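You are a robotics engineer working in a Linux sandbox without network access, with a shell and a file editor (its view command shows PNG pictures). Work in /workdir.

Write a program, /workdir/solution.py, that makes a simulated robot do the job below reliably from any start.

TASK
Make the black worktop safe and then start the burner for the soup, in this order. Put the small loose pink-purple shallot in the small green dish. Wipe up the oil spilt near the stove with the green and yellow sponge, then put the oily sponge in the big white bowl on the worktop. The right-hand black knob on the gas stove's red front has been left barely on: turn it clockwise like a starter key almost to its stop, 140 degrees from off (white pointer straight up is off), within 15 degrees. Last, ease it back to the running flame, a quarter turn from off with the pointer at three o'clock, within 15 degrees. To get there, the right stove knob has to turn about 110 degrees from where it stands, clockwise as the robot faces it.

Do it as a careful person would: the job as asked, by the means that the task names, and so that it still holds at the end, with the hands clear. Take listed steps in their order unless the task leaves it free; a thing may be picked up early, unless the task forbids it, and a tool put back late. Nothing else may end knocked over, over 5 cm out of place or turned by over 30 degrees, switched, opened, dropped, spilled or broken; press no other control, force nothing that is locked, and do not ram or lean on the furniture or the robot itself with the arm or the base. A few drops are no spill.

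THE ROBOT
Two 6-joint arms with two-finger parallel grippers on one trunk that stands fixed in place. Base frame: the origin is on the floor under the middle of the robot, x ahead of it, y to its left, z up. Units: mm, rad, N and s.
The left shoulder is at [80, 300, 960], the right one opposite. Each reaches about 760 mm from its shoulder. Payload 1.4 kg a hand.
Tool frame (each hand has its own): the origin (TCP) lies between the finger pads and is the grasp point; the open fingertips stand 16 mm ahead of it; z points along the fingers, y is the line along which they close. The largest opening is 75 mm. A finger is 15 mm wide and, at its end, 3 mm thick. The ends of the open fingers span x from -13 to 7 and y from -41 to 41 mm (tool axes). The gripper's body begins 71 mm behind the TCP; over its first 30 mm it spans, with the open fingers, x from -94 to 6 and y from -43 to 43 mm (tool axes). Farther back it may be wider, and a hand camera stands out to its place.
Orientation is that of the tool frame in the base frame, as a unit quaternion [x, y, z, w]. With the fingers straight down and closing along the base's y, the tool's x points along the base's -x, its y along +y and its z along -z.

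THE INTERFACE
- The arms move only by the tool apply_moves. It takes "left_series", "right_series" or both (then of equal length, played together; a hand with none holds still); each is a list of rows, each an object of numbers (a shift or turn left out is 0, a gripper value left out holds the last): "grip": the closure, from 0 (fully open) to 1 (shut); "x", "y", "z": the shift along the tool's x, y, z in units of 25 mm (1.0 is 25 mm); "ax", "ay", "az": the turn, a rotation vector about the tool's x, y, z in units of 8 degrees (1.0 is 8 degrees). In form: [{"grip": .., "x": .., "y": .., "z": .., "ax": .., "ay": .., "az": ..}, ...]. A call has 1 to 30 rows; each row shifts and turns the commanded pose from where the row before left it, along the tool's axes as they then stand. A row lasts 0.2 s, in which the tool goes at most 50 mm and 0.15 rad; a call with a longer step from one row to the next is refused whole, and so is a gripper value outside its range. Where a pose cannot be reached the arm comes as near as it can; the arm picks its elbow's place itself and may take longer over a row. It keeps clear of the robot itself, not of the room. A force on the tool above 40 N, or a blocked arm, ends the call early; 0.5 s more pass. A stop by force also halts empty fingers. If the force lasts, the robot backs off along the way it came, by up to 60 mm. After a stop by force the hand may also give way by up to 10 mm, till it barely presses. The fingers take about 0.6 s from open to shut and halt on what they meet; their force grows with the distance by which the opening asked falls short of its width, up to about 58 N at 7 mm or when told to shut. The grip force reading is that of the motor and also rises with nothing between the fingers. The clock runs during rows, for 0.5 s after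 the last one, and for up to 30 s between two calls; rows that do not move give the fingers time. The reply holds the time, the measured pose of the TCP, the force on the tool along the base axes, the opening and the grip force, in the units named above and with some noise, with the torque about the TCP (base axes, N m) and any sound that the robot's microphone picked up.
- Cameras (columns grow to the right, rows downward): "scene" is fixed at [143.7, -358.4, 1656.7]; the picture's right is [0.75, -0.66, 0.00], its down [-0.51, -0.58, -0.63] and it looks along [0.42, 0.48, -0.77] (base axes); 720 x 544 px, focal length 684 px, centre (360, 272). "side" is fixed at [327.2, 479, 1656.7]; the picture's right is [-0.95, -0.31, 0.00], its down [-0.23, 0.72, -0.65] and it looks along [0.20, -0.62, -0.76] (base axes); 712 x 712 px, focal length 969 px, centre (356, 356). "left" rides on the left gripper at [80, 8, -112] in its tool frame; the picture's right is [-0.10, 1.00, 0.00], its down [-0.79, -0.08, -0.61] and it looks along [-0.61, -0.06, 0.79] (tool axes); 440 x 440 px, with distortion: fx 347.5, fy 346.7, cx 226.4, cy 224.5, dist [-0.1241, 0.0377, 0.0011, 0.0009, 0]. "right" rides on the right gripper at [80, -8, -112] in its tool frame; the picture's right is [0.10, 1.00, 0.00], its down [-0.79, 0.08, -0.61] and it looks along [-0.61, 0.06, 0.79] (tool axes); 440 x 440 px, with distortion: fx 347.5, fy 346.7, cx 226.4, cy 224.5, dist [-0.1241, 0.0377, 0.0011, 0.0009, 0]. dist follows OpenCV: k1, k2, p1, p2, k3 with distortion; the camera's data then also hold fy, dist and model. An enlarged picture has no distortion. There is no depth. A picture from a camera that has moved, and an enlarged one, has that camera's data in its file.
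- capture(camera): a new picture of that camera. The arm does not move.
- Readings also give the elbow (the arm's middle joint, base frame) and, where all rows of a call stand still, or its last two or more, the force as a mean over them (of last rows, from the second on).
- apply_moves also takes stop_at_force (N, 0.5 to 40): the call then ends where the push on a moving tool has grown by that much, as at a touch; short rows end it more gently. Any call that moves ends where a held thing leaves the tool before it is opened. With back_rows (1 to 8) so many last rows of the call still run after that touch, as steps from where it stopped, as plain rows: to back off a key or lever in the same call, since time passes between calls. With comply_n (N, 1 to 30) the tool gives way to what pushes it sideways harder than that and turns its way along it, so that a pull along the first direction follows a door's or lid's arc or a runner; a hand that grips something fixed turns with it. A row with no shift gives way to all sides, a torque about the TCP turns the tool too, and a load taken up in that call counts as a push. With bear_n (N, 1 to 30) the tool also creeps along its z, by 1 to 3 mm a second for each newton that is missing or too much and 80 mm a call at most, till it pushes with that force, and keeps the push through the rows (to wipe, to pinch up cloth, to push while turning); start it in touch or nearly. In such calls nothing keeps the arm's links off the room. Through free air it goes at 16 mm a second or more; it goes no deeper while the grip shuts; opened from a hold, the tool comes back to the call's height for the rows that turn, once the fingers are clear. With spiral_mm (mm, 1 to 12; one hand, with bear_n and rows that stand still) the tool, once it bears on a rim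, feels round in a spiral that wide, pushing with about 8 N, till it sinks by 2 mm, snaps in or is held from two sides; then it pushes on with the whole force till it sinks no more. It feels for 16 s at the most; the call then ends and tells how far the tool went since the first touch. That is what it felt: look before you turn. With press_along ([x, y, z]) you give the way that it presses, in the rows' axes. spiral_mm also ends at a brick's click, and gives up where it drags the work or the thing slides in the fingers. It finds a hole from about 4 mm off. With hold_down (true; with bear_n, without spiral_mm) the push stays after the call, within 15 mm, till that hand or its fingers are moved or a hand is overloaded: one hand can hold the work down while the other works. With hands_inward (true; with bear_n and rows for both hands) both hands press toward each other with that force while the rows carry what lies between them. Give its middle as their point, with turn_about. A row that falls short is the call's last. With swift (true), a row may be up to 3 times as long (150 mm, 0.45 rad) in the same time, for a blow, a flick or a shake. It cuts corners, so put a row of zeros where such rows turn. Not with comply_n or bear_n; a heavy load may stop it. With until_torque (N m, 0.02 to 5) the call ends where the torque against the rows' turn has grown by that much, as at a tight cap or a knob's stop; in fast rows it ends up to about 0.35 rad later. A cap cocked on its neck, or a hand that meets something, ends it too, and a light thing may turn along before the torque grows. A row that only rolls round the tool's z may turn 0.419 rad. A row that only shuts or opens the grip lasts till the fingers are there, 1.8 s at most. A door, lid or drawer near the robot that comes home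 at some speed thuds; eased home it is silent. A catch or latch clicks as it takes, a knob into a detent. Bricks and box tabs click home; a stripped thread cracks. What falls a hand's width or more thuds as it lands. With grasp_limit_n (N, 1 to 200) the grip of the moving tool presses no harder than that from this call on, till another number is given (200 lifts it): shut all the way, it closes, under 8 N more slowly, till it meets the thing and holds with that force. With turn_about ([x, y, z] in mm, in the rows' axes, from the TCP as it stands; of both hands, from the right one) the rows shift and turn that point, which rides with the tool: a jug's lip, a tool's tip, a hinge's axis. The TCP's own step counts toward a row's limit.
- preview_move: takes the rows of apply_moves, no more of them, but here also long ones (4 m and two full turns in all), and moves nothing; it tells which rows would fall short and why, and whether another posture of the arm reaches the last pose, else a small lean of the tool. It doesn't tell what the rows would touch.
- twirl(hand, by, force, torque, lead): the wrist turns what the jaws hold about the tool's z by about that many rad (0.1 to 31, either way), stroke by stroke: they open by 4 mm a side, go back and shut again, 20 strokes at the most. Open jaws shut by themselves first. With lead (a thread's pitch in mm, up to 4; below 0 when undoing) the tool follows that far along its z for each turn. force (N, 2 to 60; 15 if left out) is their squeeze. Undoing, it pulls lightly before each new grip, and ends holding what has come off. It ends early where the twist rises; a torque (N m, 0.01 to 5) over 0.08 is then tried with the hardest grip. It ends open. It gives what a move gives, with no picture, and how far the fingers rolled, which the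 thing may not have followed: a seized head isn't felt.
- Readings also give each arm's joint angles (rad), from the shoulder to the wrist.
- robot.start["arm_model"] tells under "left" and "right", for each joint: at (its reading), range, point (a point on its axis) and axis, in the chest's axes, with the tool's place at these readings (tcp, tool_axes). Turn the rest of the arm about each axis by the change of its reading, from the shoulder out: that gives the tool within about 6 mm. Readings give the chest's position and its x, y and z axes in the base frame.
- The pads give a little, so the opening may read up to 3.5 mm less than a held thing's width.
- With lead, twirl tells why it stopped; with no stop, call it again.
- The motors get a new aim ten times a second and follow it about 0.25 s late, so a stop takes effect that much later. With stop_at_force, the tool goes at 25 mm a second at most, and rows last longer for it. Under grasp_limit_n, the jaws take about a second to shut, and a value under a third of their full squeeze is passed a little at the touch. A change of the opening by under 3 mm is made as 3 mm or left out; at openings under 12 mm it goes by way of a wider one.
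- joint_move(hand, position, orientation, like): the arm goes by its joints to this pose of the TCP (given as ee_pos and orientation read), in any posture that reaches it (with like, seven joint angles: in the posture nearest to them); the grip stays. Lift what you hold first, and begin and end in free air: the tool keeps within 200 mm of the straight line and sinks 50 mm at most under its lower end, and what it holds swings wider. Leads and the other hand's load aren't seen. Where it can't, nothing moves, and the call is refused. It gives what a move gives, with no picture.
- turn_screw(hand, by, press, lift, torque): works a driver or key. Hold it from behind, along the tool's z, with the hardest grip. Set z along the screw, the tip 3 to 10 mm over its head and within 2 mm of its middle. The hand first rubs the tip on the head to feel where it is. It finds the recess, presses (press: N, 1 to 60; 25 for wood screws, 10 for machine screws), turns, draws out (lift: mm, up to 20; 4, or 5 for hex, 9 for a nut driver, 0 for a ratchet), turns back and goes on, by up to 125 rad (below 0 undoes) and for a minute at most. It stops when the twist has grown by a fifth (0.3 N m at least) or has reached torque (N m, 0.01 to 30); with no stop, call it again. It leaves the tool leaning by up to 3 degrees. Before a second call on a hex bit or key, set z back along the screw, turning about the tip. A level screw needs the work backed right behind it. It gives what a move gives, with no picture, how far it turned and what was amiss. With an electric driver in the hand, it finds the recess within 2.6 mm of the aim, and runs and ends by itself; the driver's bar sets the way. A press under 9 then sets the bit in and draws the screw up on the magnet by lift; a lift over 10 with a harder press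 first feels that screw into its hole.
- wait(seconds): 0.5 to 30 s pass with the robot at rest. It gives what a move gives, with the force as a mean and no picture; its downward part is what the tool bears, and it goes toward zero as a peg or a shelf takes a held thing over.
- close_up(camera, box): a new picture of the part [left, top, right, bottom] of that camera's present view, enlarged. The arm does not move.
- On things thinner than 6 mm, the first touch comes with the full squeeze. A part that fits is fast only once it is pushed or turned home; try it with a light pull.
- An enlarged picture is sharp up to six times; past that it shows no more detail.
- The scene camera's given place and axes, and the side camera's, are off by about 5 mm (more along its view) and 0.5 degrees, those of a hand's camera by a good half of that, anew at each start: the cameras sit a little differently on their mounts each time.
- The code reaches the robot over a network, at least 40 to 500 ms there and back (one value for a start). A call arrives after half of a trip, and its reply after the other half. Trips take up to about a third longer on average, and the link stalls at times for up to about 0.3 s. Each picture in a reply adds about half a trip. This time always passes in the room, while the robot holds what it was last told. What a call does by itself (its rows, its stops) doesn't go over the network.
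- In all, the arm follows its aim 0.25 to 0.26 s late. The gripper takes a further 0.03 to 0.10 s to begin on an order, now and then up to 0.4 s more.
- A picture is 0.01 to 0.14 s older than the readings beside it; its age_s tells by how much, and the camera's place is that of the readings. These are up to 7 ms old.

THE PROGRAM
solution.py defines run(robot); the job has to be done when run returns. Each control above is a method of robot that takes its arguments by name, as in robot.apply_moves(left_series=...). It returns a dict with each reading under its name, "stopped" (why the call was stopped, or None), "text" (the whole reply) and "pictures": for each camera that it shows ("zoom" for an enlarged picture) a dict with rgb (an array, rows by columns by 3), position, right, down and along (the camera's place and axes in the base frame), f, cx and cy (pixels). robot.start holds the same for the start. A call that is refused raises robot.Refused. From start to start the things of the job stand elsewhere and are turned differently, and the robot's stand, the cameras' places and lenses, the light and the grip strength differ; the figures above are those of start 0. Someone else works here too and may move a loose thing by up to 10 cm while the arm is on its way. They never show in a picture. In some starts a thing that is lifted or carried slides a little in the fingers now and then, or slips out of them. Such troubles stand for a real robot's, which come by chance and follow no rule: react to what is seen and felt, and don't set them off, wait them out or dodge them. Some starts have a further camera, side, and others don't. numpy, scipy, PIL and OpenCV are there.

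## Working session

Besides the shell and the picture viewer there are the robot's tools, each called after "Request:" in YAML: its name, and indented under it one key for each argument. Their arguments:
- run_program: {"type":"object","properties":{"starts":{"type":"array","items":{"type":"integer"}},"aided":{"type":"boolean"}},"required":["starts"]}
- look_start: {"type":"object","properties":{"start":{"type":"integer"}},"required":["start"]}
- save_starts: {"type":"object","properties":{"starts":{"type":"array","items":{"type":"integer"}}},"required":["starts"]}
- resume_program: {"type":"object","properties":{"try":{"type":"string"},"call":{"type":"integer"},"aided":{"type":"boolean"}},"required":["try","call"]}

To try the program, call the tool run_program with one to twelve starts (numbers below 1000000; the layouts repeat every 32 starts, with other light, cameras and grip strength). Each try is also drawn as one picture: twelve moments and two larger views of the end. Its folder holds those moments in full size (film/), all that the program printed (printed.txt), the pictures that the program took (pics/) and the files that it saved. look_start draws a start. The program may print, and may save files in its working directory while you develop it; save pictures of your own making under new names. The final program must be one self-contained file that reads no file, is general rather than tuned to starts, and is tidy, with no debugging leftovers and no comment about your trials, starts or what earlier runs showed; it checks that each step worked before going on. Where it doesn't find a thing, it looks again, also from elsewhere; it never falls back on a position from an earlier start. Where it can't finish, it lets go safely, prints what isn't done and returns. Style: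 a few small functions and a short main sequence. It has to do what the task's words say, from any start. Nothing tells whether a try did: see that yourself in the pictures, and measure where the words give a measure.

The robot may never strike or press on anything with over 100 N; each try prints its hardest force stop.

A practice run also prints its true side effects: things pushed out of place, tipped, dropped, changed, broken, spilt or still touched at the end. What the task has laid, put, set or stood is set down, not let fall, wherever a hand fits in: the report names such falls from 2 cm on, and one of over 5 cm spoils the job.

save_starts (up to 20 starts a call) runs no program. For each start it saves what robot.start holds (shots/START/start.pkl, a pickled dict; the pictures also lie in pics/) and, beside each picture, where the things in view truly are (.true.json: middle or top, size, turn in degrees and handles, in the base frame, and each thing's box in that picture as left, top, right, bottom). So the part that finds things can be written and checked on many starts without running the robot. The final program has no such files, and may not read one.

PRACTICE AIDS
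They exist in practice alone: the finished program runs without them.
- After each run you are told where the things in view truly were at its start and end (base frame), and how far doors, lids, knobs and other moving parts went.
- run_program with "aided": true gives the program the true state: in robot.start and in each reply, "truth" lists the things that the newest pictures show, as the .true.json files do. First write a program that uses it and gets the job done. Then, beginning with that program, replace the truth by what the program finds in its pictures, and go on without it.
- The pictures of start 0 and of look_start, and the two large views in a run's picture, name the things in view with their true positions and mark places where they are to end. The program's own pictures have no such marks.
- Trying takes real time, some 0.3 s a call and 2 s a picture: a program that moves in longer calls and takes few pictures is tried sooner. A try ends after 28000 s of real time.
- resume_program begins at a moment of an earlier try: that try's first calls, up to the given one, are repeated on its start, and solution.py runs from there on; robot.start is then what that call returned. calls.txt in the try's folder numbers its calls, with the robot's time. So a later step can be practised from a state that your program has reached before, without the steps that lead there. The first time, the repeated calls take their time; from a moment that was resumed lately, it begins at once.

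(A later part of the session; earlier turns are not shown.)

View /workdir/runs/029_start223/film.png

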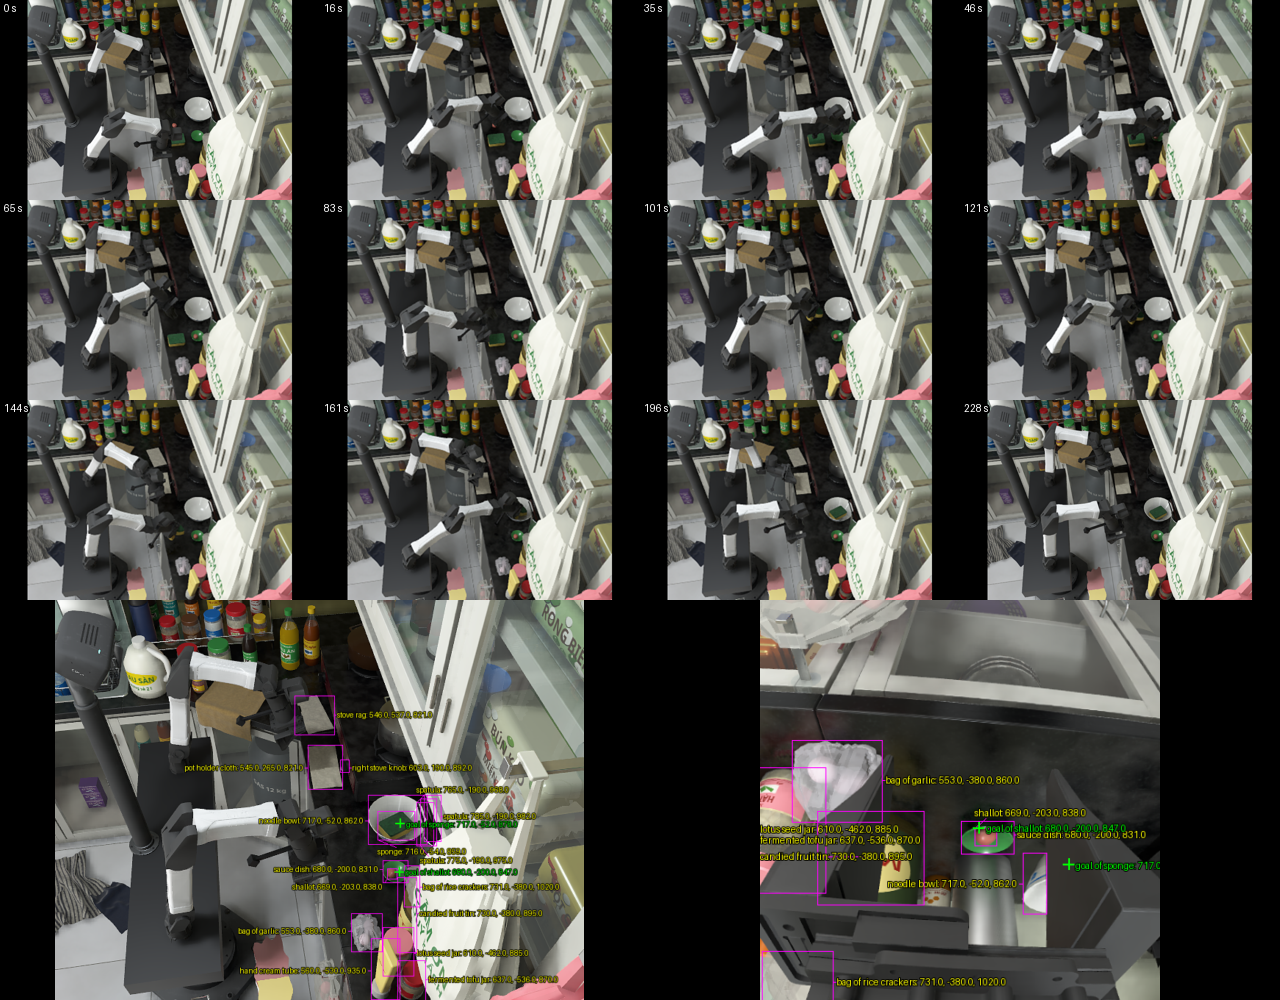

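```bash
cd /workdir && cat runs/029_start223/printed.txt; ls runs/029_start223; cat dev/oilf.py
```

```text
calls.txt
film
film.png
pics
printed.txt
solution.py
"""oil before / after (rectified) from the pics of a run: python3 dev/oilf.py 015"""
import sys,glob,cv2,numpy as np,os,json
sys.path.insert(0,'/workdir/dev'); import geo
cols=[]
def rect(f,c):
    d=json.load(open(f[:-4]+'.json')); im=cv2.imread(f)
    K=np.array([[d['f'],0,d['cx']],[0,d['fy'],d['cy']],[0,0,1]]); im=cv2.undistort(im,K,np.array(d['dist'],float))
    g=np.mgrid[100:-100:-1,100:-100:-1].transpose(1,2,0)*1.0+c[:2]; P=np.dstack([g,np.full(g.shape[:2],820.)])-d['position']
    z=P@d['along']; u=P@d['right']/z*d['f']+d['cx']; v=P@d['down']/z*d['fy']+d['cy']
    o=cv2.remap(im,u.astype(np.float32),v.astype(np.float32),cv2.INTER_LINEAR).astype(float)
    return o,(u[100,100],v[100,100],z[100,100])
for run in sorted(glob.glob(f'/workdir/runs/{sys.argv[1]}_start*')):
    n=int(run.split('start')[-1]); c=np.array(geo.truth(n%32)['right stove knob']['centre'])+[-48,-190,0]
    good={'left':[],'right':[]}
    for f in sorted(glob.glob(run+'/pics/*_left.png')+glob.glob(run+'/pics/*_right.png')):
        o,(u,v,z)=rect(f,c)
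        if 170<u<280 and 40<v<150 and 230<z<340: good[f[:-4].split('_')[-1]].append((f,o))
    ims=[]
    for f,o in good['right'][:1]+good['left'][-2:]:
        o=np.clip((o-np.median(o[60:140,60:140],(0,1)))*3+100,0,255).astype(np.uint8); cv2.putText(o,f'{n} '+os.path.basename(f)[:5],(3,14),0,.45,(0,255,255)); ims.append(o)
    while len(ims)<3: ims.append(np.zeros((200,200,3),np.uint8))
    cols.append(np.vstack(ims))
while len(cols)>6 and len(cols)%6: cols.append(cols[0]*0)
cv2.imwrite('/workdir/dev/m1.png',np.vstack([np.hstack(cols[i:i+6]) for i in range(0,len(cols),6)]))
```

Request:
run_program:
  starts: [224,226,228,230,233,236,239,241,245,249,252,255]

```text
start 224: the program ran to its end; ended at 234 s after 136 calls; force stops 0; side effects: none; picture: runs/030_start224/film.png
truly, at the start (base frame, mm): shallot middle [527.0, -100.0, 833.0], turned -33.0 degrees; sauce dish middle [645.0, -208.0, 831.0], turned -10.0 degrees; sponge middle [535.0, -196.0, 836.0]; noodle bowl middle [720.0, -50.0, 862.0], turned -90.0 degrees; right stove knob middle [603.0, 190.0, 892.0], turned to 30.0 degrees (shut 0.0, open 150.0); pot holder cloth middle [545.0, 265.0, 821.0], its own corners [[501.0, 367.0, 821.0], [492.0, 167.0, 821.0], [591.0, 163.0, 822.0], [600.0, 362.0, 821.0]], 100% lying open; bag of garlic middle [553.0, -380.0, 860.0], turned -90.0 degrees; lotus seed jar middle [610.0, -462.0, 885.0], turned -71.0 degrees; hand cream tube middle [560.0, -530.0, 935.0], turned -80.0 degrees; stove rag middle [546.0, 537.0, 821.0], its own corners [[479.0, 627.0, 821.0], [514.0, 431.0, 821.0], [612.0, 447.0, 822.0], [577.0, 644.0, 821.0]], 100% lying open; rice sack middle [290.0, -410.0, 597.0], turned -90.0 degrees; fermented tofu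 jar middle [637.0, -536.0, 870.0], turned -90.0 degrees; candied fruit tin middle [730.0, -380.0, 895.0], turned -80.0 degrees; bag of bags middle [449.0, -441.0, 601.0], turned -90.0 degrees; lime soda can middle [550.0, -630.0, 885.0], turned -75.0 degrees; bag of rice crackers middle [731.0, -380.0, 1020.0], turned -80.0 degrees
truly, at the end (base frame, mm): shallot middle [650.0, -203.0, 838.0], turned -52.0 degrees; sauce dish middle [645.0, -208.0, 831.0], turned -10.0 degrees; sponge middle [716.0, -48.0, 860.0]; noodle bowl middle [712.0, -49.0, 862.0], turned -78.0 degrees; right stove knob middle [603.0, 190.0, 892.0], turned to 92.5 degrees (shut 0.0, open 150.0); pot holder cloth middle [545.0, 265.0, 821.0], its own corners [[501.0, 367.0, 821.0], [492.0, 167.0, 821.0], [591.0, 163.0, 822.0], [600.0, 362.0, 821.0]], 100% lying open; bag of garlic middle [553.0, -380.0, 860.0], turned -90.0 degrees; lotus seed jar middle [610.0, -462.0, 885.0], turned -71.0 degrees; hand cream tube middle [560.0, -530.0, 935.0], turned -80.0 degrees; stove rag middle [546.0, 537.0, 821.0], its own corners [[479.0, 627.0, 821.0], [514.0, 431.0, 821.0], [612.0, 447.0, 822.0], [577.0, 644.0, 821.0]], 100% lying open; bag of rice crackers middle [731.0, -380.0, 1020.0], turned -80.0 degrees; candied fruit tin middle [730.0, -380.0, 895.0], turned -80.0 degrees; spatula middle [765.0, -190.0, 968.0], turned -90.0 degrees; spatula middle [775.0, -190.0, 975.0], turned -90.0 degrees; spatula middle [785.0, -190.0, 982.0], turned -90.0 degrees; fermented tofu jar middle [637.0, -536.0, 870.0], turned -90.0 degrees
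truly, parts that move: right stove knob turns from 0 (shut) to 150 (open) degrees: 30 at the start, 30 to 138.6 on the way, 92.5 at the end

start 226: the program ran to its end; ended at 224 s after 132 calls; force stops 0; side effects: sponge was let fall 2 cm into its place; picture: runs/030_start226/film.png
truly, at the start (base frame, mm): shallot middle [609.0, -147.0, 833.0], turned 100.0 degrees; sauce dish middle [730.0, -250.0, 831.0], turned -90.0 degrees; sponge middle [585.0, -239.0, 836.0]; noodle bowl middle [770.0, -100.0, 862.0], turned -90.0 degrees; right stove knob middle [653.0, 140.0, 892.0], turned to 30.0 degrees (shut 0.0, open 150.0); pot holder cloth middle [595.0, 215.0, 821.0], its own corners [[551.0, 317.0, 821.0], [542.0, 117.0, 821.0], [641.0, 113.0, 822.0], [650.0, 312.0, 821.0]], 100% lying open; bag of garlic middle [603.0, -430.0, 860.0], turned -90.0 degrees; stove rag middle [596.0, 487.0, 821.0], its own corners [[529.0, 577.0, 821.0], [564.0, 381.0, 821.0], [662.0, 397.0, 822.0], [627.0, 594.0, 821.0]], 100% lying open; rice sack middle [340.0, -460.0, 597.0], turned -90.0 degrees; tan hand towel middle [286.0, 593.0, 800.0], its own corners [[159.0, 619.0, 714.0], [356.0, 487.0, 713.0], [443.0, 623.0, 824.0], [244.0, 750.0, 823.0]], 64% lying open; lotus seed jar middle [660.0, -512.0, 885.0], turned -71.0 degrees; hand cream tube middle [610.0, -580.0, 935.0], turned -80.0 degrees; bag of bags middle [499.0, -491.0, 601.0], turned -90.0 degrees; left stove knob middle [653.0, 610.0, 892.0], turned to 0.0 degrees (shut 0.0, open 150.0); candied fruit tin middle [780.0, -430.0, 895.0], turned -80.0 degrees; fermented tofu jar middle [687.0, -586.0, 870.0], turned -90.0 degrees
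truly, at the end (base frame, mm): shallot middle [720.0, -253.0, 838.0], turned 102.0 degrees; sauce dish middle [730.0, -250.0, 831.0], turned -90.0 degrees; sponge middle [763.0, -106.0, 861.0]; noodle bowl middle [761.0, -101.0, 862.0], turned -79.0 degrees; right stove knob middle [653.0, 140.0, 892.0], turned to 91.4 degrees (shut 0.0, open 150.0); pot holder cloth middle [595.0, 215.0, 821.0], its own corners [[551.0, 317.0, 821.0], [542.0, 117.0, 821.0], [641.0, 113.0, 822.0], [650.0, 312.0, 821.0]], 100% lying open; bag of garlic middle [603.0, -430.0, 860.0], turned -90.0 degrees; stove rag middle [596.0, 487.0, 821.0], its own corners [[529.0, 577.0, 821.0], [564.0, 381.0, 821.0], [662.0, 397.0, 822.0], [627.0, 594.0, 821.0]], 100% lying open; lotus seed jar middle [660.0, -512.0, 885.0], turned -71.0 degrees; hand cream tube middle [610.0, -580.0, 935.0], turned -80.0 degrees; tan hand towel middle [286.0, 593.0, 800.0], its own corners [[159.0, 619.0, 714.0], [356.0, 487.0, 713.0], [443.0, 623.0, 824.0], [244.0, 750.0, 823.0]], 64% lying open; spatula middle [815.0, -240.0, 968.0], turned -90.0 degrees; bag of rice crackers middle [781.0, -430.0, 1020.0], turned -80.0 degrees; spatula middle [825.0, -240.0, 975.0], turned -90.0 degrees; rice sack middle [340.0, -460.0, 597.0], turned -90.0 degrees; candied fruit tin middle [780.0, -430.0, 895.0], turned -80.0 degrees
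truly, parts that move: right stove knob turns from 0 (shut) to 150 (open) degrees: 30 at the start, 30 to 137.6 on the way, 91.4 at the end; left stove knob turns from 0 (shut) to 150 (open) degrees: 0 at the start, 0 to 0 on the way, 0 at the end

start 228: the program ran to its end; ended at 240 s after 129 calls; force stops 0; side effects: none; picture: runs/030_start228/film.png
truly, at the start (base frame, mm): shallot middle [558.0, -117.0, 833.0], turned 11.0 degrees; sauce dish middle [701.0, -247.0, 831.0], turned 90.0 degrees; sponge middle [586.0, -283.0, 836.0]; noodle bowl middle [770.0, -100.0, 862.0], turned -90.0 degrees; right stove knob middle [653.0, 140.0, 892.0], turned to 30.0 degrees (shut 0.0, open 150.0); pot holder cloth middle [595.0, 215.0, 821.0], its own corners [[551.0, 317.0, 821.0], [542.0, 117.0, 821.0], [641.0, 113.0, 822.0], [650.0, 312.0, 821.0]], 100% lying open; bag of garlic middle [603.0, -430.0, 860.0], turned -90.0 degrees; stove rag middle [596.0, 487.0, 821.0], its own corners [[529.0, 577.0, 821.0], [564.0, 381.0, 821.0], [662.0, 397.0, 822.0], [627.0, 594.0, 821.0]], 100% lying open; rice sack middle [340.0, -460.0, 597.0], turned -90.0 degrees; tan hand towel middle [286.0, 593.0, 800.0], its own corners [[159.0, 619.0, 714.0], [356.0, 487.0, 713.0], [443.0, 623.0, 824.0], [244.0, 750.0, 823.0]], 64% lying open; lotus seed jar middle [660.0, -512.0, 885.0], turned -71.0 degrees; hand cream tube middle [610.0, -580.0, 935.0], turned -80.0 degrees; bag of bags middle [499.0, -491.0, 601.0], turned -90.0 degrees; left stove knob middle [653.0, 610.0, 892.0], turned to 0.0 degrees (shut 0.0, open 150.0); candied fruit tin middle [780.0, -430.0, 895.0], turned -80.0 degrees; fermented tofu jar middle [687.0, -586.0, 870.0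], turned -90.0 degrees
truly, at the end (base frame, mm): shallot middle [695.0, -247.0, 840.0], turned -26.0 degrees; sauce dish middle [701.0, -247.0, 831.0], turned 90.0 degrees; sponge middle [768.0, -100.0, 860.0]; noodle bowl middle [768.0, -101.0, 862.0], turned -92.0 degrees; right stove knob middle [653.0, 140.0, 892.0], turned to 92.2 degrees (shut 0.0, open 150.0); pot holder cloth middle [595.0, 215.0, 821.0], its own corners [[551.0, 317.0, 821.0], [542.0, 117.0, 821.0], [641.0, 113.0, 822.0], [650.0, 312.0, 821.0]], 100% lying open; bag of garlic middle [603.0, -430.0, 860.0], turned -90.0 degrees; stove rag middle [596.0, 487.0, 821.0], its own corners [[529.0, 577.0, 821.0], [564.0, 381.0, 821.0], [662.0, 397.0, 822.0], [627.0, 594.0, 821.0]], 100% lying open; lotus seed jar middle [660.0, -512.0, 885.0], turned -71.0 degrees; hand cream tube middle [610.0, -580.0, 935.0], turned -80.0 degrees; tan hand towel middle [286.0, 593.0, 800.0], its own corners [[159.0, 619.0, 714.0], [356.0, 487.0, 713.0], [443.0, 623.0, 824.0], [244.0, 750.0, 823.0]], 64% lying open; spatula middle [815.0, -240.0, 968.0], turned -90.0 degrees; bag of rice crackers middle [781.0, -430.0, 1020.0], turned -80.0 degrees; spatula middle [825.0, -240.0, 975.0], turned -90.0 degrees; rice sack middle [340.0, -460.0, 597.0], turned -90.0 degrees; candied fruit tin middle [780.0, -430.0, 895.0], turned -80.0 degrees
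truly, parts that move: right stove knob turns from 0 (shut) to 150 (open) degrees: 30 at the start, 30 to 139.8 on the way, 92.2 at the end; left stove knob turns from 0 (shut) to 150 (open) degrees: 0 at the start, 0 to 0 on the way, 0 at the end

start 230: the program ran to its end; ended at 254 s after 129 calls; force stops 0; side effects: sponge was let fall 3 cm into its place; picture: runs/030_start230/film.png
truly, at the start (base frame, mm): shallot middle [601.0, -92.0, 833.0], turned 150.0 degrees; sauce dish middle [730.0, -200.0, 831.0], turned -90.0 degrees; sponge middle [585.0, -235.0, 836.0]; noodle bowl middle [770.0, -50.0, 862.0], turned -90.0 degrees; right stove knob middle [653.0, 190.0, 892.0], turned to 30.0 degrees (shut 0.0, open 150.0); pot holder cloth middle [595.0, 265.0, 821.0], its own corners [[551.0, 367.0, 821.0], [542.0, 167.0, 821.0], [641.0, 163.0, 822.0], [650.0, 362.0, 821.0]], 100% lying open; bag of garlic middle [603.0, -380.0, 860.0], turned -90.0 degrees; rice sack middle [340.0, -410.0, 597.0], turned -90.0 degrees; lotus seed jar middle [660.0, -462.0, 885.0], turned -71.0 degrees; hand cream tube middle [610.0, -530.0, 935.0], turned -80.0 degrees; stove rag middle [596.0, 537.0, 821.0], its own corners [[529.0, 627.0, 821.0], [564.0, 431.0, 821.0], [662.0, 447.0, 822.0], [627.0, 644.0, 821.0]], 100% lying open; bag of bags middle [499.0, -441.0, 601.0], turned -90.0 degrees; tan hand towel middle [286.0, 643.0, 800.0], its own corners [[159.0, 669.0, 714.0], [356.0, 537.0, 713.0], [443.0, 673.0, 824.0], [244.0, 800.0, 823.0]], 64% lying open; fermented tofu jar middle [687.0, -536.0, 870.0], turned -90.0 degrees; lime soda can middle [600.0, -630.0, 885.0], turned -75.0 degrees; candied fruit tin middle [780.0,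 -380.0, 895.0], turned -80.0 degrees
truly, at the end (base frame, mm): shallot middle [723.0, -203.0, 838.0], turned 111.0 degrees; sauce dish middle [730.0, -200.0, 831.0], turned -90.0 degrees; sponge middle [767.0, -53.0, 860.0]; noodle bowl middle [769.0, -50.0, 862.0], turned -89.0 degrees; right stove knob middle [653.0, 190.0, 892.0], turned to 88.8 degrees (shut 0.0, open 150.0); pot holder cloth middle [595.0, 265.0, 821.0], its own corners [[551.0, 367.0, 821.0], [542.0, 167.0, 821.0], [641.0, 163.0, 822.0], [650.0, 362.0, 821.0]], 100% lying open; bag of garlic middle [603.0, -380.0, 860.0], turned -90.0 degrees; lotus seed jar middle [660.0, -462.0, 885.0], turned -71.0 degrees; hand cream tube middle [610.0, -530.0, 935.0], turned -80.0 degrees; stove rag middle [596.0, 537.0, 821.0], its own corners [[529.0, 627.0, 821.0], [564.0, 431.0, 821.0], [662.0, 447.0, 822.0], [627.0, 644.0, 821.0]], 100% lying open; bag of rice crackers middle [781.0, -380.0, 1020.0], turned -80.0 degrees; candied fruit tin middle [780.0, -380.0, 895.0], turned -80.0 degrees; rice sack middle [340.0, -410.0, 597.0], turned -90.0 degrees; spatula middle [815.0, -190.0, 968.0], turned -90.0 degrees; fermented tofu jar middle [687.0, -536.0, 870.0], turned -90.0 degrees; spatula middle [825.0, -190.0, 975.0], turned -90.0 degrees
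truly, parts that move: right stove knob turns from 0 (shut) to 150 (open) degrees: 30 at the start, 29.9 to 134.2 on the way, 88.8 at the end

start 233: the program ran to its end; ended at 294 s after 135 calls; force stops 0; side effects: none; picture: runs/030_start233/film.png
truly, at the start (base frame, mm): shallot middle [588.0, -142.0, 833.0], turned 124.0 degrees; sauce dish middle [680.0, -250.0, 831.0], turned -90.0 degrees; sponge middle [545.0, -257.0, 836.0]; noodle bowl middle [716.0, -75.0, 862.0], turned -90.0 degrees; right stove knob middle [603.0, 140.0, 892.0], turned to 30.0 degrees (shut 0.0, open 150.0); pot holder cloth middle [545.0, 215.0, 821.0], its own corners [[501.0, 317.0, 821.0], [492.0, 117.0, 821.0], [591.0, 113.0, 822.0], [600.0, 312.0, 821.0]], 100% lying open; bag of garlic middle [553.0, -430.0, 860.0], turned -90.0 degrees; stove rag middle [546.0, 487.0, 821.0], its own corners [[479.0, 577.0, 821.0], [514.0, 381.0, 821.0], [612.0, 397.0, 822.0], [577.0, 594.0, 821.0]], 100% lying open; lotus seed jar middle [610.0, -512.0, 885.0], turned -71.0 degrees; hand cream tube middle [560.0, -580.0, 935.0], turned -80.0 degrees; rice sack middle [290.0, -460.0, 597.0], turned -90.0 degrees; tan hand towel middle [236.0, 593.0, 800.0], its own corners [[109.0, 619.0, 714.0], [306.0, 487.0, 713.0], [393.0, 623.0, 824.0], [194.0, 750.0, 823.0]], 64% lying open; candied fruit tin middle [730.0, -430.0, 895.0], turned -80.0 degrees; left stove knob middle [603.0, 610.0, 892.0], turned to 0.0 degrees (shut 0.0, open 150.0); fermented tofu jar middle [637.0, -586.0, 870.0], turned -90.0 degrees; bag of bags middle [449.0, -491.0, 601.0], turned -90.0 degrees
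truly, at the end (base frame, mm): shallot middle [672.0, -255.0, 838.0], turned 115.0 degrees; sauce dish middle [680.0, -250.0, 831.0], turned -90.0 degrees; sponge middle [717.0, -76.0, 859.0]; noodle bowl middle [716.0, -75.0, 862.0], turned -91.0 degrees; right stove knob middle [603.0, 140.0, 892.0], turned to 90.4 degrees (shut 0.0, open 150.0); pot holder cloth middle [545.0, 215.0, 821.0], its own corners [[501.0, 317.0, 821.0], [492.0, 117.0, 821.0], [591.0, 113.0, 822.0], [600.0, 312.0, 821.0]], 100% lying open; bag of garlic middle [553.0, -430.0, 860.0], turned -90.0 degrees; stove rag middle [546.0, 487.0, 821.0], its own corners [[479.0, 577.0, 821.0], [514.0, 381.0, 821.0], [612.0, 397.0, 822.0], [577.0, 594.0, 821.0]], 100% lying open; lotus seed jar middle [610.0, -512.0, 885.0], turned -71.0 degrees; spatula middle [765.0, -240.0, 968.0], turned -90.0 degrees; hand cream tube middle [560.0, -580.0, 935.0], turned -80.0 degrees; spatula middle [775.0, -240.0, 975.0], turned -90.0 degrees; bag of rice crackers middle [731.0, -430.0, 1020.0], turned -80.0 degrees; spatula middle [785.0, -240.0, 982.0], turned -90.0 degrees; candied fruit tin middle [730.0, -430.0, 895.0], turned -80.0 degrees; small pot middle [795.0, 150.0, 1025.0], turned -80.0 degrees
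truly, parts that move: right stove knob turns from 0 (shut) to 150 (open) degrees: 30 at the start, 30 to 138 on the way, 90.4 at the end; left stove knob turns from 0 (shut) to 150 (open) degrees: 0 at the start, 0 to 0 on the way, 0 at the end

start 236: the program ran to its end; ended at 232 s after 136 calls; force stops 0; side effects: sponge was let fall 3 cm into its place; picture: runs/030_start236/film.png
truly, at the start (base frame, mm): shallot middle [534.0, -98.0, 833.0], turned -49.0 degrees; sauce dish middle [680.0, -200.0, 831.0], turned -90.0 degrees; sponge middle [536.0, -234.0, 836.0]; noodle bowl middle [757.0, -19.0, 862.0], turned 84.0 degrees; right stove knob middle [603.0, 190.0, 892.0], turned to 30.0 degrees (shut 0.0, open 150.0); pot holder cloth middle [545.0, 265.0, 821.0], its own corners [[501.0, 367.0, 821.0], [492.0, 167.0, 821.0], [591.0, 163.0, 822.0], [600.0, 362.0, 821.0]], 100% lying open; bag of garlic middle [553.0, -380.0, 860.0], turned -90.0 degrees; lotus seed jar middle [610.0, -462.0, 885.0], turned -71.0 degrees; hand cream tube middle [560.0, -530.0, 935.0], turned -80.0 degrees; stove rag middle [546.0, 537.0, 821.0], its own corners [[479.0, 627.0, 821.0], [514.0, 431.0, 821.0], [612.0, 447.0, 822.0], [577.0, 644.0, 821.0]], 100% lying open; rice sack middle [290.0, -410.0, 597.0], turned -90.0 degrees; fermented tofu jar middle [637.0, -536.0, 870.0], turned -90.0 degrees; candied fruit tin middle [730.0, -380.0, 895.0], turned -80.0 degrees; bag of bags middle [449.0, -441.0, 601.0], turned -90.0 degrees; lime soda can middle [550.0, -630.0, 885.0], turned -75.0 degrees; bag of rice crackers middle [731.0, -380.0, 1020.0], turned -80.0 degrees
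truly, at the end (base frame, mm): shallot middle [691.0, -196.0, 838.0], turned -59.0 degrees; sauce dish middle [680.0, -200.0, 831.0], turned -90.0 degrees; sponge middle [754.0, -22.0, 860.0]; noodle bowl middle [756.0, -20.0, 862.0], turned 83.0 degrees; right stove knob middle [603.0, 190.0, 892.0], turned to 94.8 degrees (shut 0.0, open 150.0); pot holder cloth middle [545.0, 265.0, 821.0], its own corners [[501.0, 367.0, 821.0], [492.0, 167.0, 821.0], [591.0, 163.0, 822.0], [600.0, 362.0, 821.0]], 100% lying open; bag of garlic middle [553.0, -380.0, 860.0], turned -90.0 degrees; lotus seed jar middle [610.0, -462.0, 885.0], turned -71.0 degrees; hand cream tube middle [560.0, -530.0, 935.0], turned -80.0 degrees; bag of rice crackers middle [731.0, -380.0, 1020.0], turned -80.0 degrees; stove rag middle [546.0, 537.0, 821.0], its own corners [[479.0, 627.0, 821.0], [514.0, 431.0, 821.0], [612.0, 447.0, 822.0], [577.0, 644.0, 821.0]], 100% lying open; candied fruit tin middle [730.0, -380.0, 895.0], turned -80.0 degrees; spatula middle [765.0, -190.0, 968.0], turned -90.0 degrees; spatula middle [775.0, -190.0, 975.0], turned -90.0 degrees; spatula middle [785.0, -190.0, 982.0], turned -90.0 degrees; fermented tofu jar middle [637.0, -536.0, 870.0], turned -90.0 degrees
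truly, parts that move: right stove knob turns from 0 (shut) to 150 (open) degrees: 30 at the start, 30 to 136.5 on the way, 94.8 at the end

start 239: the program ran to its end; ended at 208 s after 119 calls; force stops 0; side effects: sponge was let fall 3 cm into its place; picture: runs/030_start239/film.png
truly, at the start (base frame, mm): shallot middle [526.0, -116.0, 833.0], turned 176.0 degrees; sauce dish middle [680.0, -200.0, 831.0], turned -90.0 degrees; sponge middle [538.0, -205.0, 836.0]; noodle bowl middle [746.0, -26.0, 862.0], turned 173.0 degrees; right stove knob middle [603.0, 190.0, 892.0], turned to 30.0 degrees (shut 0.0, open 150.0); pot holder cloth middle [545.0, 265.0, 821.0], its own corners [[501.0, 367.0, 821.0], [492.0, 167.0, 821.0], [591.0, 163.0, 822.0], [600.0, 362.0, 821.0]], 100% lying open; bag of garlic middle [553.0, -380.0, 860.0], turned -90.0 degrees; lotus seed jar middle [610.0, -462.0, 885.0], turned -71.0 degrees; hand cream tube middle [560.0, -530.0, 935.0], turned -80.0 degrees; stove rag middle [546.0, 537.0, 821.0], its own corners [[479.0, 627.0, 821.0], [514.0, 431.0, 821.0], [612.0, 447.0, 822.0], [577.0, 644.0, 821.0]], 100% lying open; rice sack middle [290.0, -410.0, 597.0], turned -90.0 degrees; fermented tofu jar middle [637.0, -536.0, 870.0], turned -90.0 degrees; candied fruit tin middle [730.0, -380.0, 895.0], turned -80.0 degrees; bag of bags middle [449.0, -441.0, 601.0], turned -90.0 degrees; lime soda can middle [550.0, -630.0, 885.0], turned -75.0 degrees; bag of rice crackers middle [731.0, -380.0, 1020.0], turned -80.0 degrees
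truly, at the end (base frame, mm): shallot middle [670.0, -209.0, 838.0], turned 162.0 degrees; sauce dish middle [680.0, -200.0, 831.0], turned -90.0 degrees; sponge middle [747.0, -29.0, 861.0]; noodle bowl middle [744.0, -27.0, 862.0], turned 173.0 degrees; right stove knob middle [603.0, 190.0, 892.0], turned to 93.2 degrees (shut 0.0, open 150.0); pot holder cloth middle [545.0, 265.0, 821.0], its own corners [[501.0, 367.0, 821.0], [492.0, 167.0, 821.0], [591.0, 163.0, 822.0], [600.0, 362.0, 821.0]], 100% lying open; bag of garlic middle [553.0, -380.0, 860.0], turned -90.0 degrees; lotus seed jar middle [610.0, -462.0, 885.0], turned -71.0 degrees; hand cream tube middle [560.0, -530.0, 935.0], turned -80.0 degrees; bag of rice crackers middle [731.0, -380.0, 1020.0], turned -80.0 degrees; stove rag middle [546.0, 537.0, 821.0], its own corners [[479.0, 627.0, 821.0], [514.0, 431.0, 821.0], [612.0, 447.0, 822.0], [577.0, 644.0, 821.0]], 100% lying open; candied fruit tin middle [730.0, -380.0, 895.0], turned -80.0 degrees; spatula middle [765.0, -190.0, 968.0], turned -90.0 degrees; spatula middle [775.0, -190.0, 975.0], turned -90.0 degrees; fermented tofu jar middle [637.0, -536.0, 870.0], turned -90.0 degrees; spatula middle [785.0, -190.0, 982.0], turned -90.0 degrees
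truly, parts that move: right stove knob turns from 0 (shut) to 150 (open) degrees: 30 at the start, 30 to 138.8 on the way, 93.2 at the end

start 241: the program ran to its end; ended at 265 s after 134 calls; force stops 0; side effects: sponge was let fall 2 cm into its place; picture: runs/030_start241/film.png
truly, at the start (base frame, mm): shallot middle [598.0, -22.0, 833.0], turned 0.0 degrees; sauce dish middle [680.0, -150.0, 831.0], turned -90.0 degrees; sponge middle [543.0, -125.0, 836.0]; noodle bowl middle [720.0, 0.0, 862.0], turned -90.0 degrees; right stove knob middle [603.0, 240.0, 892.0], turned to 30.0 degrees (shut 0.0, open 150.0); bag of garlic middle [553.0, -330.0, 860.0], turned -90.0 degrees; pot holder cloth middle [545.0, 315.0, 821.0], its own corners [[501.0, 417.0, 821.0], [492.0, 217.0, 821.0], [591.0, 213.0, 822.0], [600.0, 412.0, 821.0]], 100% lying open; lotus seed jar middle [610.0, -412.0, 885.0], turned -71.0 degrees; hand cream tube middle [560.0, -480.0, 935.0], turned -80.0 degrees; rice sack middle [290.0, -360.0, 597.0], turned -90.0 degrees; fermented tofu jar middle [637.0, -486.0, 870.0], turned -90.0 degrees; lime soda can middle [550.0, -580.0, 885.0], turned -75.0 degrees; stove rag middle [546.0, 587.0, 821.0], its own corners [[479.0, 677.0, 821.0], [514.0, 481.0, 821.0], [612.0, 497.0, 822.0], [577.0, 694.0, 821.0]], 100% lying open; bag of bags middle [449.0, -391.0, 601.0], turned -90.0 degrees; candied fruit tin middle [730.0, -330.0, 895.0], turned -80.0 degrees; bag of rice crackers middle [731.0, -330.0, 1020.0], turned -80.0 degrees
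truly, at the end (base frame, mm): shallot middle [680.0, -144.0, 838.0], turned 11.0 degrees; sauce dish middle [680.0, -150.0, 831.0], turned -90.0 degrees; sponge middle [718.0, -2.0, 861.0]; noodle bowl middle [715.0, -6.0, 862.0], turned -101.0 degrees; right stove knob middle [603.0, 240.0, 892.0], turned to 93.8 degrees (shut 0.0, open 150.0); bag of garlic middle [553.0, -330.0, 860.0], turned -90.0 degrees; pot holder cloth middle [545.0, 315.0, 821.0], its own corners [[501.0, 417.0, 821.0], [492.0, 217.0, 821.0], [591.0, 213.0, 822.0], [600.0, 412.0, 821.0]], 100% lying open; lotus seed jar middle [610.0, -412.0, 885.0], turned -71.0 degrees; hand cream tube middle [560.0, -480.0, 935.0], turned -80.0 degrees; bag of rice crackers middle [731.0, -330.0, 1020.0], turned -80.0 degrees; candied fruit tin middle [730.0, -330.0, 895.0], turned -80.0 degrees; fermented tofu jar middle [637.0, -486.0, 870.0], turned -90.0 degrees; lime soda can middle [550.0, -580.0, 885.0], turned -75.0 degrees; spatula middle [765.0, -140.0, 968.0], turned -90.0 degrees; spatula middle [775.0, -140.0, 975.0], turned -90.0 degrees; small pot middle [795.0, 250.0, 1025.0], turned -80.0 degrees
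truly, parts that move: right stove knob turns from 0 (shut) to 150 (open) degrees: 30 at the start, 29.9 to 137.4 on the way, 93.8 at the end

start 245: the program ran to its end; ended at 231 s after 131 calls; force stops 0; side effects: none; picture: runs/030_start245/film.png
truly, at the start (base frame, mm): shallot middle [589.0, -77.0, 833.0], turned 80.0 degrees; sauce dish middle [680.0, -200.0, 831.0], turned -90.0 degrees; sponge middle [529.0, -173.0, 836.0]; noodle bowl middle [720.0, -50.0, 862.0], turned -90.0 degrees; right stove knob middle [603.0, 190.0, 892.0], turned to 30.0 degrees (shut 0.0, open 150.0); pot holder cloth middle [545.0, 265.0, 821.0], its own corners [[501.0, 367.0, 821.0], [492.0, 167.0, 821.0], [591.0, 163.0, 822.0], [600.0, 362.0, 821.0]], 100% lying open; bag of garlic middle [553.0, -380.0, 860.0], turned -90.0 degrees; lotus seed jar middle [610.0, -462.0, 885.0], turned -71.0 degrees; hand cream tube middle [560.0, -530.0, 935.0], turned -80.0 degrees; stove rag middle [546.0, 537.0, 821.0], its own corners [[479.0, 627.0, 821.0], [514.0, 431.0, 821.0], [612.0, 447.0, 822.0], [577.0, 644.0, 821.0]], 100% lying open; rice sack middle [290.0, -410.0, 597.0], turned -90.0 degrees; fermented tofu jar middle [637.0, -536.0, 870.0], turned -90.0 degrees; candied fruit tin middle [730.0, -380.0, 895.0], turned -80.0 degrees; bag of bags middle [449.0, -441.0, 601.0], turned -90.0 degrees; lime soda can middle [550.0, -630.0, 885.0], turned -75.0 degrees; bag of rice crackers middle [731.0, -380.0, 1020.0], turned -80.0 degrees
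truly, at the end (base frame, mm): shallot middle [679.0, -200.0, 839.0], turned 81.0 degrees; sauce dish middle [680.0, -200.0, 831.0], turned -90.0 degrees; sponge middle [714.0, -52.0, 859.0]; noodle bowl middle [712.0, -51.0, 862.0], turned -78.0 degrees; right stove knob middle [603.0, 190.0, 892.0], turned to 90.7 degrees (shut 0.0, open 150.0); pot holder cloth middle [545.0, 265.0, 821.0], its own corners [[501.0, 367.0, 821.0], [492.0, 167.0, 821.0], [591.0, 163.0, 822.0], [600.0, 362.0, 821.0]], 100% lying open; bag of garlic middle [553.0, -380.0, 860.0], turned -90.0 degrees; lotus seed jar middle [610.0, -462.0, 885.0], turned -71.0 degrees; hand cream tube middle [560.0, -530.0, 935.0], turned -80.0 degrees; stove rag middle [546.0, 537.0, 821.0], its own corners [[479.0, 627.0, 821.0], [514.0, 431.0, 821.0], [612.0, 447.0, 822.0], [577.0, 644.0, 821.0]], 100% lying open; bag of rice crackers middle [731.0, -380.0, 1020.0], turned -80.0 degrees; candied fruit tin middle [730.0, -380.0, 895.0], turned -80.0 degrees; spatula middle [765.0, -190.0, 968.0], turned -90.0 degrees; spatula middle [775.0, -190.0, 975.0], turned -90.0 degrees; fermented tofu jar middle [637.0, -536.0, 870.0], turned -90.0 degrees; spatula middle [785.0, -190.0, 982.0], turned -90.0 degrees
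truly, parts that move: right stove knob turns from 0 (shut) to 150 (open) degrees: 30 at the start, 30 to 134.5 on the way, 90.7 at the end

start 249: the program ran to its end; ended at 222 s after 133 calls; force stops 0; side effects: none; picture: runs/030_start249/film.png
truly, at the start (base frame, mm): shallot middle [505.0, -125.0, 833.0], turned 80.0 degrees; sauce dish middle [680.0, -200.0, 831.0], turned -90.0 degrees; sponge middle [559.0, -256.0, 836.0]; noodle bowl middle [720.0, -50.0, 862.0], turned -90.0 degrees; right stove knob middle [603.0, 190.0, 892.0], turned to 30.0 degrees (shut 0.0, open 150.0); pot holder cloth middle [545.0, 265.0, 821.0], its own corners [[501.0, 367.0, 821.0], [492.0, 167.0, 821.0], [591.0, 163.0, 822.0], [600.0, 362.0, 821.0]], 100% lying open; bag of garlic middle [553.0, -380.0, 860.0], turned -90.0 degrees; lotus seed jar middle [610.0, -462.0, 885.0], turned -71.0 degrees; hand cream tube middle [560.0, -530.0, 935.0], turned -80.0 degrees; stove rag middle [546.0, 537.0, 821.0], its own corners [[479.0, 627.0, 821.0], [514.0, 431.0, 821.0], [612.0, 447.0, 822.0], [577.0, 644.0, 821.0]], 100% lying open; rice sack middle [290.0, -410.0, 597.0], turned -90.0 degrees; fermented tofu jar middle [637.0, -536.0, 870.0], turned -90.0 degrees; candied fruit tin middle [730.0, -380.0, 895.0], turned -80.0 degrees; bag of bags middle [449.0, -441.0, 601.0], turned -90.0 degrees; lime soda can middle [550.0, -630.0, 885.0], turned -75.0 degrees; bag of rice crackers middle [731.0, -380.0, 1020.0], turned -80.0 degrees
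truly, at the end (base frame, mm): shallot middle [678.0, -202.0, 839.0], turned 46.0 degrees; sauce dish middle [680.0, -200.0, 831.0], turned -90.0 degrees; sponge middle [719.0, -49.0, 859.0]; noodle bowl middle [715.0, -49.0, 862.0], turned -84.0 degrees; right stove knob middle [603.0, 190.0, 892.0], turned to 90.2 degrees (shut 0.0, open 150.0); pot holder cloth middle [545.0, 265.0, 821.0], its own corners [[501.0, 367.0, 821.0], [492.0, 167.0, 821.0], [591.0, 163.0, 822.0], [600.0, 362.0, 821.0]], 100% lying open; bag of garlic middle [553.0, -380.0, 860.0], turned -90.0 degrees; lotus seed jar middle [610.0, -462.0, 885.0], turned -71.0 degrees; hand cream tube middle [560.0, -530.0, 935.0], turned -80.0 degrees; bag of rice crackers middle [731.0, -380.0, 1020.0], turned -80.0 degrees; stove rag middle [546.0, 537.0, 821.0], its own corners [[479.0, 627.0, 821.0], [514.0, 431.0, 821.0], [612.0, 447.0, 822.0], [577.0, 644.0, 821.0]], 100% lying open; candied fruit tin middle [730.0, -380.0, 895.0], turned -80.0 degrees; spatula middle [765.0, -190.0, 968.0], turned -90.0 degrees; spatula middle [775.0, -190.0, 975.0], turned -90.0 degrees; fermented tofu jar middle [637.0, -536.0, 870.0], turned -90.0 degrees; spatula middle [785.0, -190.0, 982.0], turned -90.0 degrees
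truly, parts that move: right stove knob turns from 0 (shut) to 150 (open) degrees: 30 at the start, 30 to 139.2 on the way, 90.2 at the end

start 252: the program ran to its end; ended at 228 s after 126 calls; force stops 0; side effects: none; picture: runs/030_start252/film.png
truly, at the start (base frame, mm): shallot middle [568.0, -90.0, 833.0], turned 24.0 degrees; sauce dish middle [680.0, -200.0, 831.0], turned -90.0 degrees; sponge middle [561.0, -218.0, 836.0]; noodle bowl middle [720.0, -50.0, 862.0], turned -90.0 degrees; right stove knob middle [603.0, 190.0, 892.0], turned to 30.0 degrees (shut 0.0, open 150.0); pot holder cloth middle [545.0, 265.0, 821.0], its own corners [[501.0, 367.0, 821.0], [492.0, 167.0, 821.0], [591.0, 163.0, 822.0], [600.0, 362.0, 821.0]], 100% lying open; bag of garlic middle [553.0, -380.0, 860.0], turned -90.0 degrees; lotus seed jar middle [610.0, -462.0, 885.0], turned -71.0 degrees; hand cream tube middle [560.0, -530.0, 935.0], turned -80.0 degrees; stove rag middle [546.0, 537.0, 821.0], its own corners [[479.0, 627.0, 821.0], [514.0, 431.0, 821.0], [612.0, 447.0, 822.0], [577.0, 644.0, 821.0]], 100% lying open; rice sack middle [290.0, -410.0, 597.0], turned -90.0 degrees; fermented tofu jar middle [637.0, -536.0, 870.0], turned -90.0 degrees; candied fruit tin middle [730.0, -380.0, 895.0], turned -80.0 degrees; bag of bags middle [449.0, -441.0, 601.0], turned -90.0 degrees; lime soda can middle [550.0, -630.0, 885.0], turned -75.0 degrees; bag of rice crackers middle [731.0, -380.0, 1020.0], turned -80.0 degrees
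truly, at the end (base frame, mm): shallot middle [671.0, -196.0, 838.0], turned 13.0 degrees; sauce dish middle [680.0, -200.0, 831.0], turned -90.0 degrees; sponge middle [719.0, -52.0, 860.0]; noodle bowl middle [714.0, -52.0, 862.0], turned -82.0 degrees; right stove knob middle [603.0, 190.0, 892.0], turned to 94.3 degrees (shut 0.0, open 150.0); pot holder cloth middle [545.0, 265.0, 821.0], its own corners [[501.0, 367.0, 821.0], [492.0, 167.0, 821.0], [591.0, 163.0, 822.0], [600.0, 362.0, 821.0]], 100% lying open; bag of garlic middle [553.0, -380.0, 860.0], turned -90.0 degrees; lotus seed jar middle [610.0, -462.0, 885.0], turned -71.0 degrees; hand cream tube middle [560.0, -530.0, 935.0], turned -80.0 degrees; bag of rice crackers middle [731.0, -380.0, 1020.0], turned -80.0 degrees; stove rag middle [546.0, 537.0, 821.0], its own corners [[479.0, 627.0, 821.0], [514.0, 431.0, 821.0], [612.0, 447.0, 822.0], [577.0, 644.0, 821.0]], 100% lying open; candied fruit tin middle [730.0, -380.0, 895.0], turned -80.0 degrees; spatula middle [765.0, -190.0, 968.0], turned -90.0 degrees; spatula middle [775.0, -190.0, 975.0], turned -90.0 degrees; fermented tofu jar middle [637.0, -536.0, 870.0], turned -90.0 degrees; spatula middle [785.0, -190.0, 982.0], turned -90.0 degrees
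truly, parts that move: right stove knob turns from 0 (shut) to 150 (open) degrees: 30 at the start, 30 to 137.3 on the way, 94.3 at the end

start 255: the program ran to its end; ended at 243 s after 141 calls; force stops 0; side effects: none; picture: runs/030_start255/film.png
truly, at the start (base frame, mm): shallot middle [560.0, -104.0, 833.0], turned 107.0 degrees; sauce dish middle [680.0, -200.0, 831.0], turned -90.0 degrees; sponge middle [551.0, -207.0, 836.0]; noodle bowl middle [720.0, -50.0, 862.0], turned -90.0 degrees; right stove knob middle [603.0, 190.0, 892.0], turned to 30.0 degrees (shut 0.0, open 150.0); pot holder cloth middle [545.0, 265.0, 821.0], its own corners [[501.0, 367.0, 821.0], [492.0, 167.0, 821.0], [591.0, 163.0, 822.0], [600.0, 362.0, 821.0]], 100% lying open; bag of garlic middle [553.0, -380.0, 860.0], turned -90.0 degrees; lotus seed jar middle [610.0, -462.0, 885.0], turned -71.0 degrees; hand cream tube middle [560.0, -530.0, 935.0], turned -80.0 degrees; stove rag middle [546.0, 537.0, 821.0], its own corners [[479.0, 627.0, 821.0], [514.0, 431.0, 821.0], [612.0, 447.0, 822.0], [577.0, 644.0, 821.0]], 100% lying open; rice sack middle [290.0, -410.0, 597.0], turned -90.0 degrees; fermented tofu jar middle [637.0, -536.0, 870.0], turned -90.0 degrees; candied fruit tin middle [730.0, -380.0, 895.0], turned -80.0 degrees; bag of bags middle [449.0, -441.0, 601.0], turned -90.0 degrees; lime soda can middle [550.0, -630.0, 885.0], turned -75.0 degrees; bag of rice crackers middle [731.0, -380.0, 1020.0], turned -80.0 degrees
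truly, at the end (base frame, mm): shallot middle [669.0, -203.0, 838.0], turned 95.0 degrees; sauce dish middle [680.0, -200.0, 831.0], turned -90.0 degrees; sponge middle [714.0, -50.0, 859.0]; noodle bowl middle [711.0, -51.0, 862.0], turned -77.0 degrees; right stove knob middle [603.0, 190.0, 892.0], turned to 93.6 degrees (shut 0.0, open 150.0); pot holder cloth middle [545.0, 265.0, 821.0], its own corners [[501.0, 367.0, 821.0], [492.0, 167.0, 821.0], [591.0, 163.0, 822.0], [600.0, 362.0, 821.0]], 100% lying open; bag of garlic middle [553.0, -380.0, 860.0], turned -90.0 degrees; lotus seed jar middle [610.0, -462.0, 885.0], turned -71.0 degrees; hand cream tube middle [560.0, -530.0, 935.0], turned -80.0 degrees; bag of rice crackers middle [731.0, -380.0, 1020.0], turned -80.0 degrees; stove rag middle [546.0, 537.0, 821.0], its own corners [[479.0, 627.0, 821.0], [514.0, 431.0, 821.0], [612.0, 447.0, 822.0], [577.0, 644.0, 821.0]], 100% lying open; candied fruit tin middle [730.0, -380.0, 895.0], turned -80.0 degrees; spatula middle [765.0, -190.0, 968.0], turned -90.0 degrees; spatula middle [775.0, -190.0, 975.0], turned -90.0 degrees; fermented tofu jar middle [637.0, -536.0, 870.0], turned -90.0 degrees; spatula middle [785.0, -190.0, 982.0], turned -90.0 degrees
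truly, parts that move: right stove knob turns from 0 (shut) to 150 (open) degrees: 30 at the start, 30 to 137.2 on the way, 93.6 at the end
```

```bash
cd /workdir && for d in runs/030_start*; do echo "== $d: $(cmp -s $d/solution.py solution.py && echo same-file || echo DIFFERENT)"; cat $d/printed.txt; done; rm -f dev/m1.png; python3 dev/oilf.py 030; ls -la dev/m1.png; ls runs/030_start224/film
```

```text
== runs/030_start224: same-file
== runs/030_start226: same-file
== runs/030_start228: same-file
== runs/030_start230: same-file
== runs/030_start233: same-file
== runs/030_start236: same-file
== runs/030_start239: same-file
== runs/030_start241: same-file
== runs/030_start245: same-file
== runs/030_start249: same-file
== runs/030_start252: same-file
== runs/030_start255: same-file
-rw-r--r-- 1 agent agent 1320455 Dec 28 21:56 dev/m1.png
00_0s.png
01_17s.png
02_37s.png
03_55s.png
04_76s.png
05_94s.png
06_105s.png
07_125s.png
08_149s.png
09_175s.png
10_206s.png
11_234s.png
```

View /workdir/dev/m1.png

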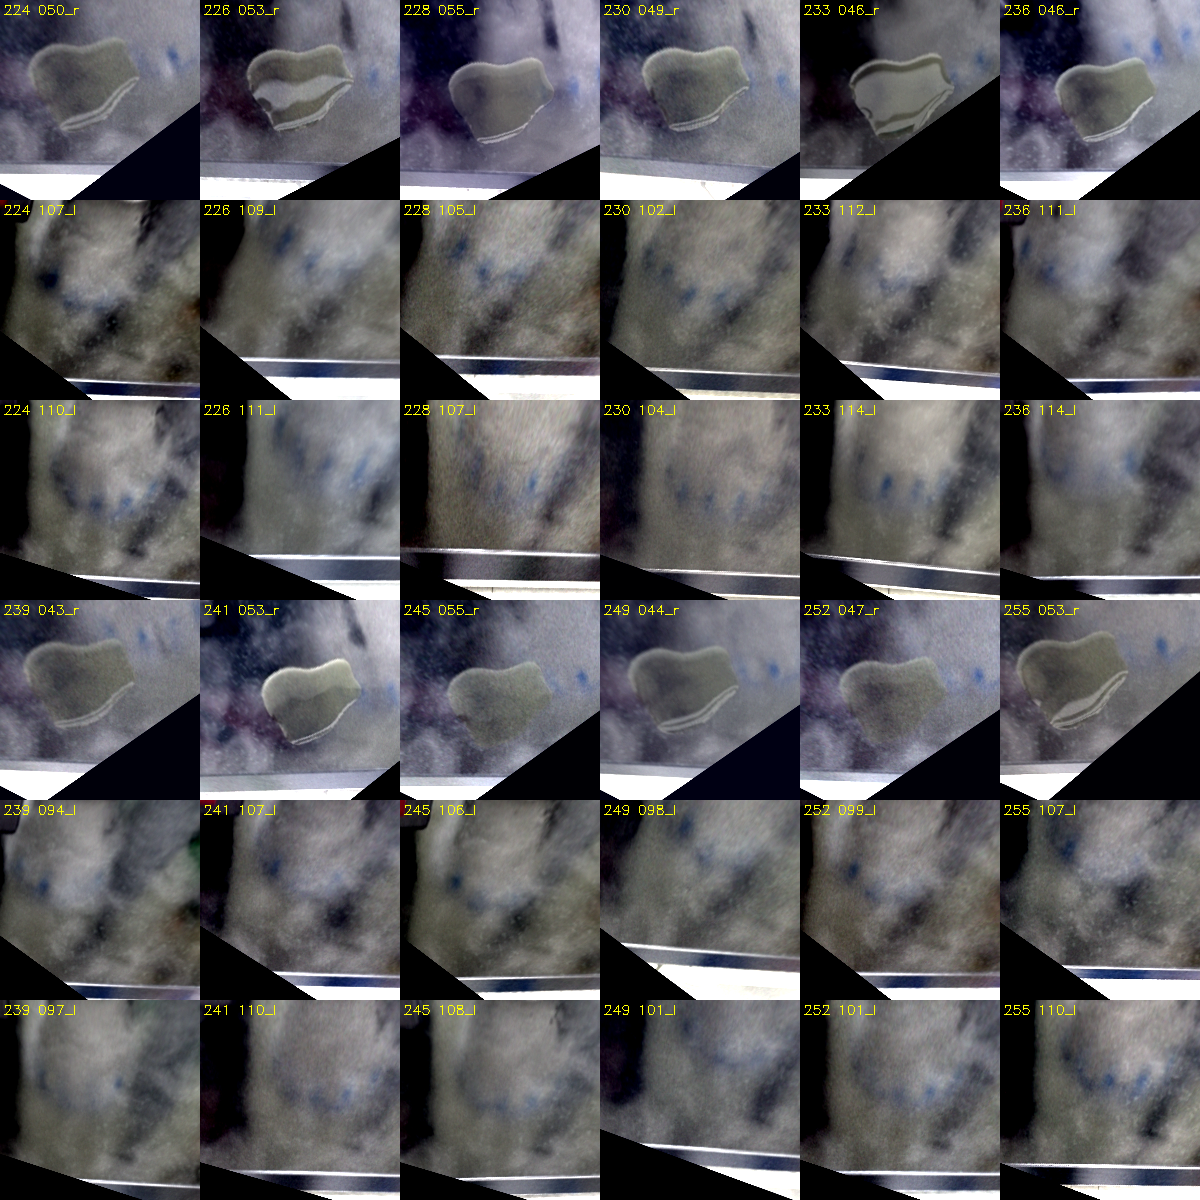

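```bash
cd /workdir && cp dev/m1.png dev/oil030.png && rm -f dev/m1.png && python3 dev/oilf.py 029 && cp dev/m1.png dev/oil029.png && python3 - <<'E'
import glob,cv2,numpy as np
tiles=[]
for d in sorted(glob.glob('runs/030_start*')):
    f=sorted(glob.glob(d+'/film/*.png'))[-1]
    im=cv2.imread(f); h,w=im.shape[:2]
    im=cv2.resize(im,(440,int(440*h/w)),interpolation=cv2.INTER_AREA)
    t=np.zeros((340,440,3),np.uint8); t[:min(340,im.shape[0])]=im[:340]
    cv2.putText(t,d[-3:],(5,20),0,.7,(0,255,255),2); tiles.append(t)
cv2.imwrite('dev/ends030.png',np.vstack([np.hstack(tiles[i:i+3]) for i in range(0,12,3)]))
E
cmp solution.py runs/029_start223/solution.py && echo same; grep -n "#" solution.py | grep -v -- "-----"; grep -c "DEV\|pickle\|open(\|imwrite\|truth" solution.py
```

```text
same
234:# A thing's outline points (origin under its middle), its colours, the turns from which to
235:# start fitting it, and by how many mm its true outline may differ from the points.
589:# A held thing: its name, its place and axes in the tool frame, and the pose it was taken in.
593:LONGEST = 512  # from the shoulder's joint to the wrist's
0
```

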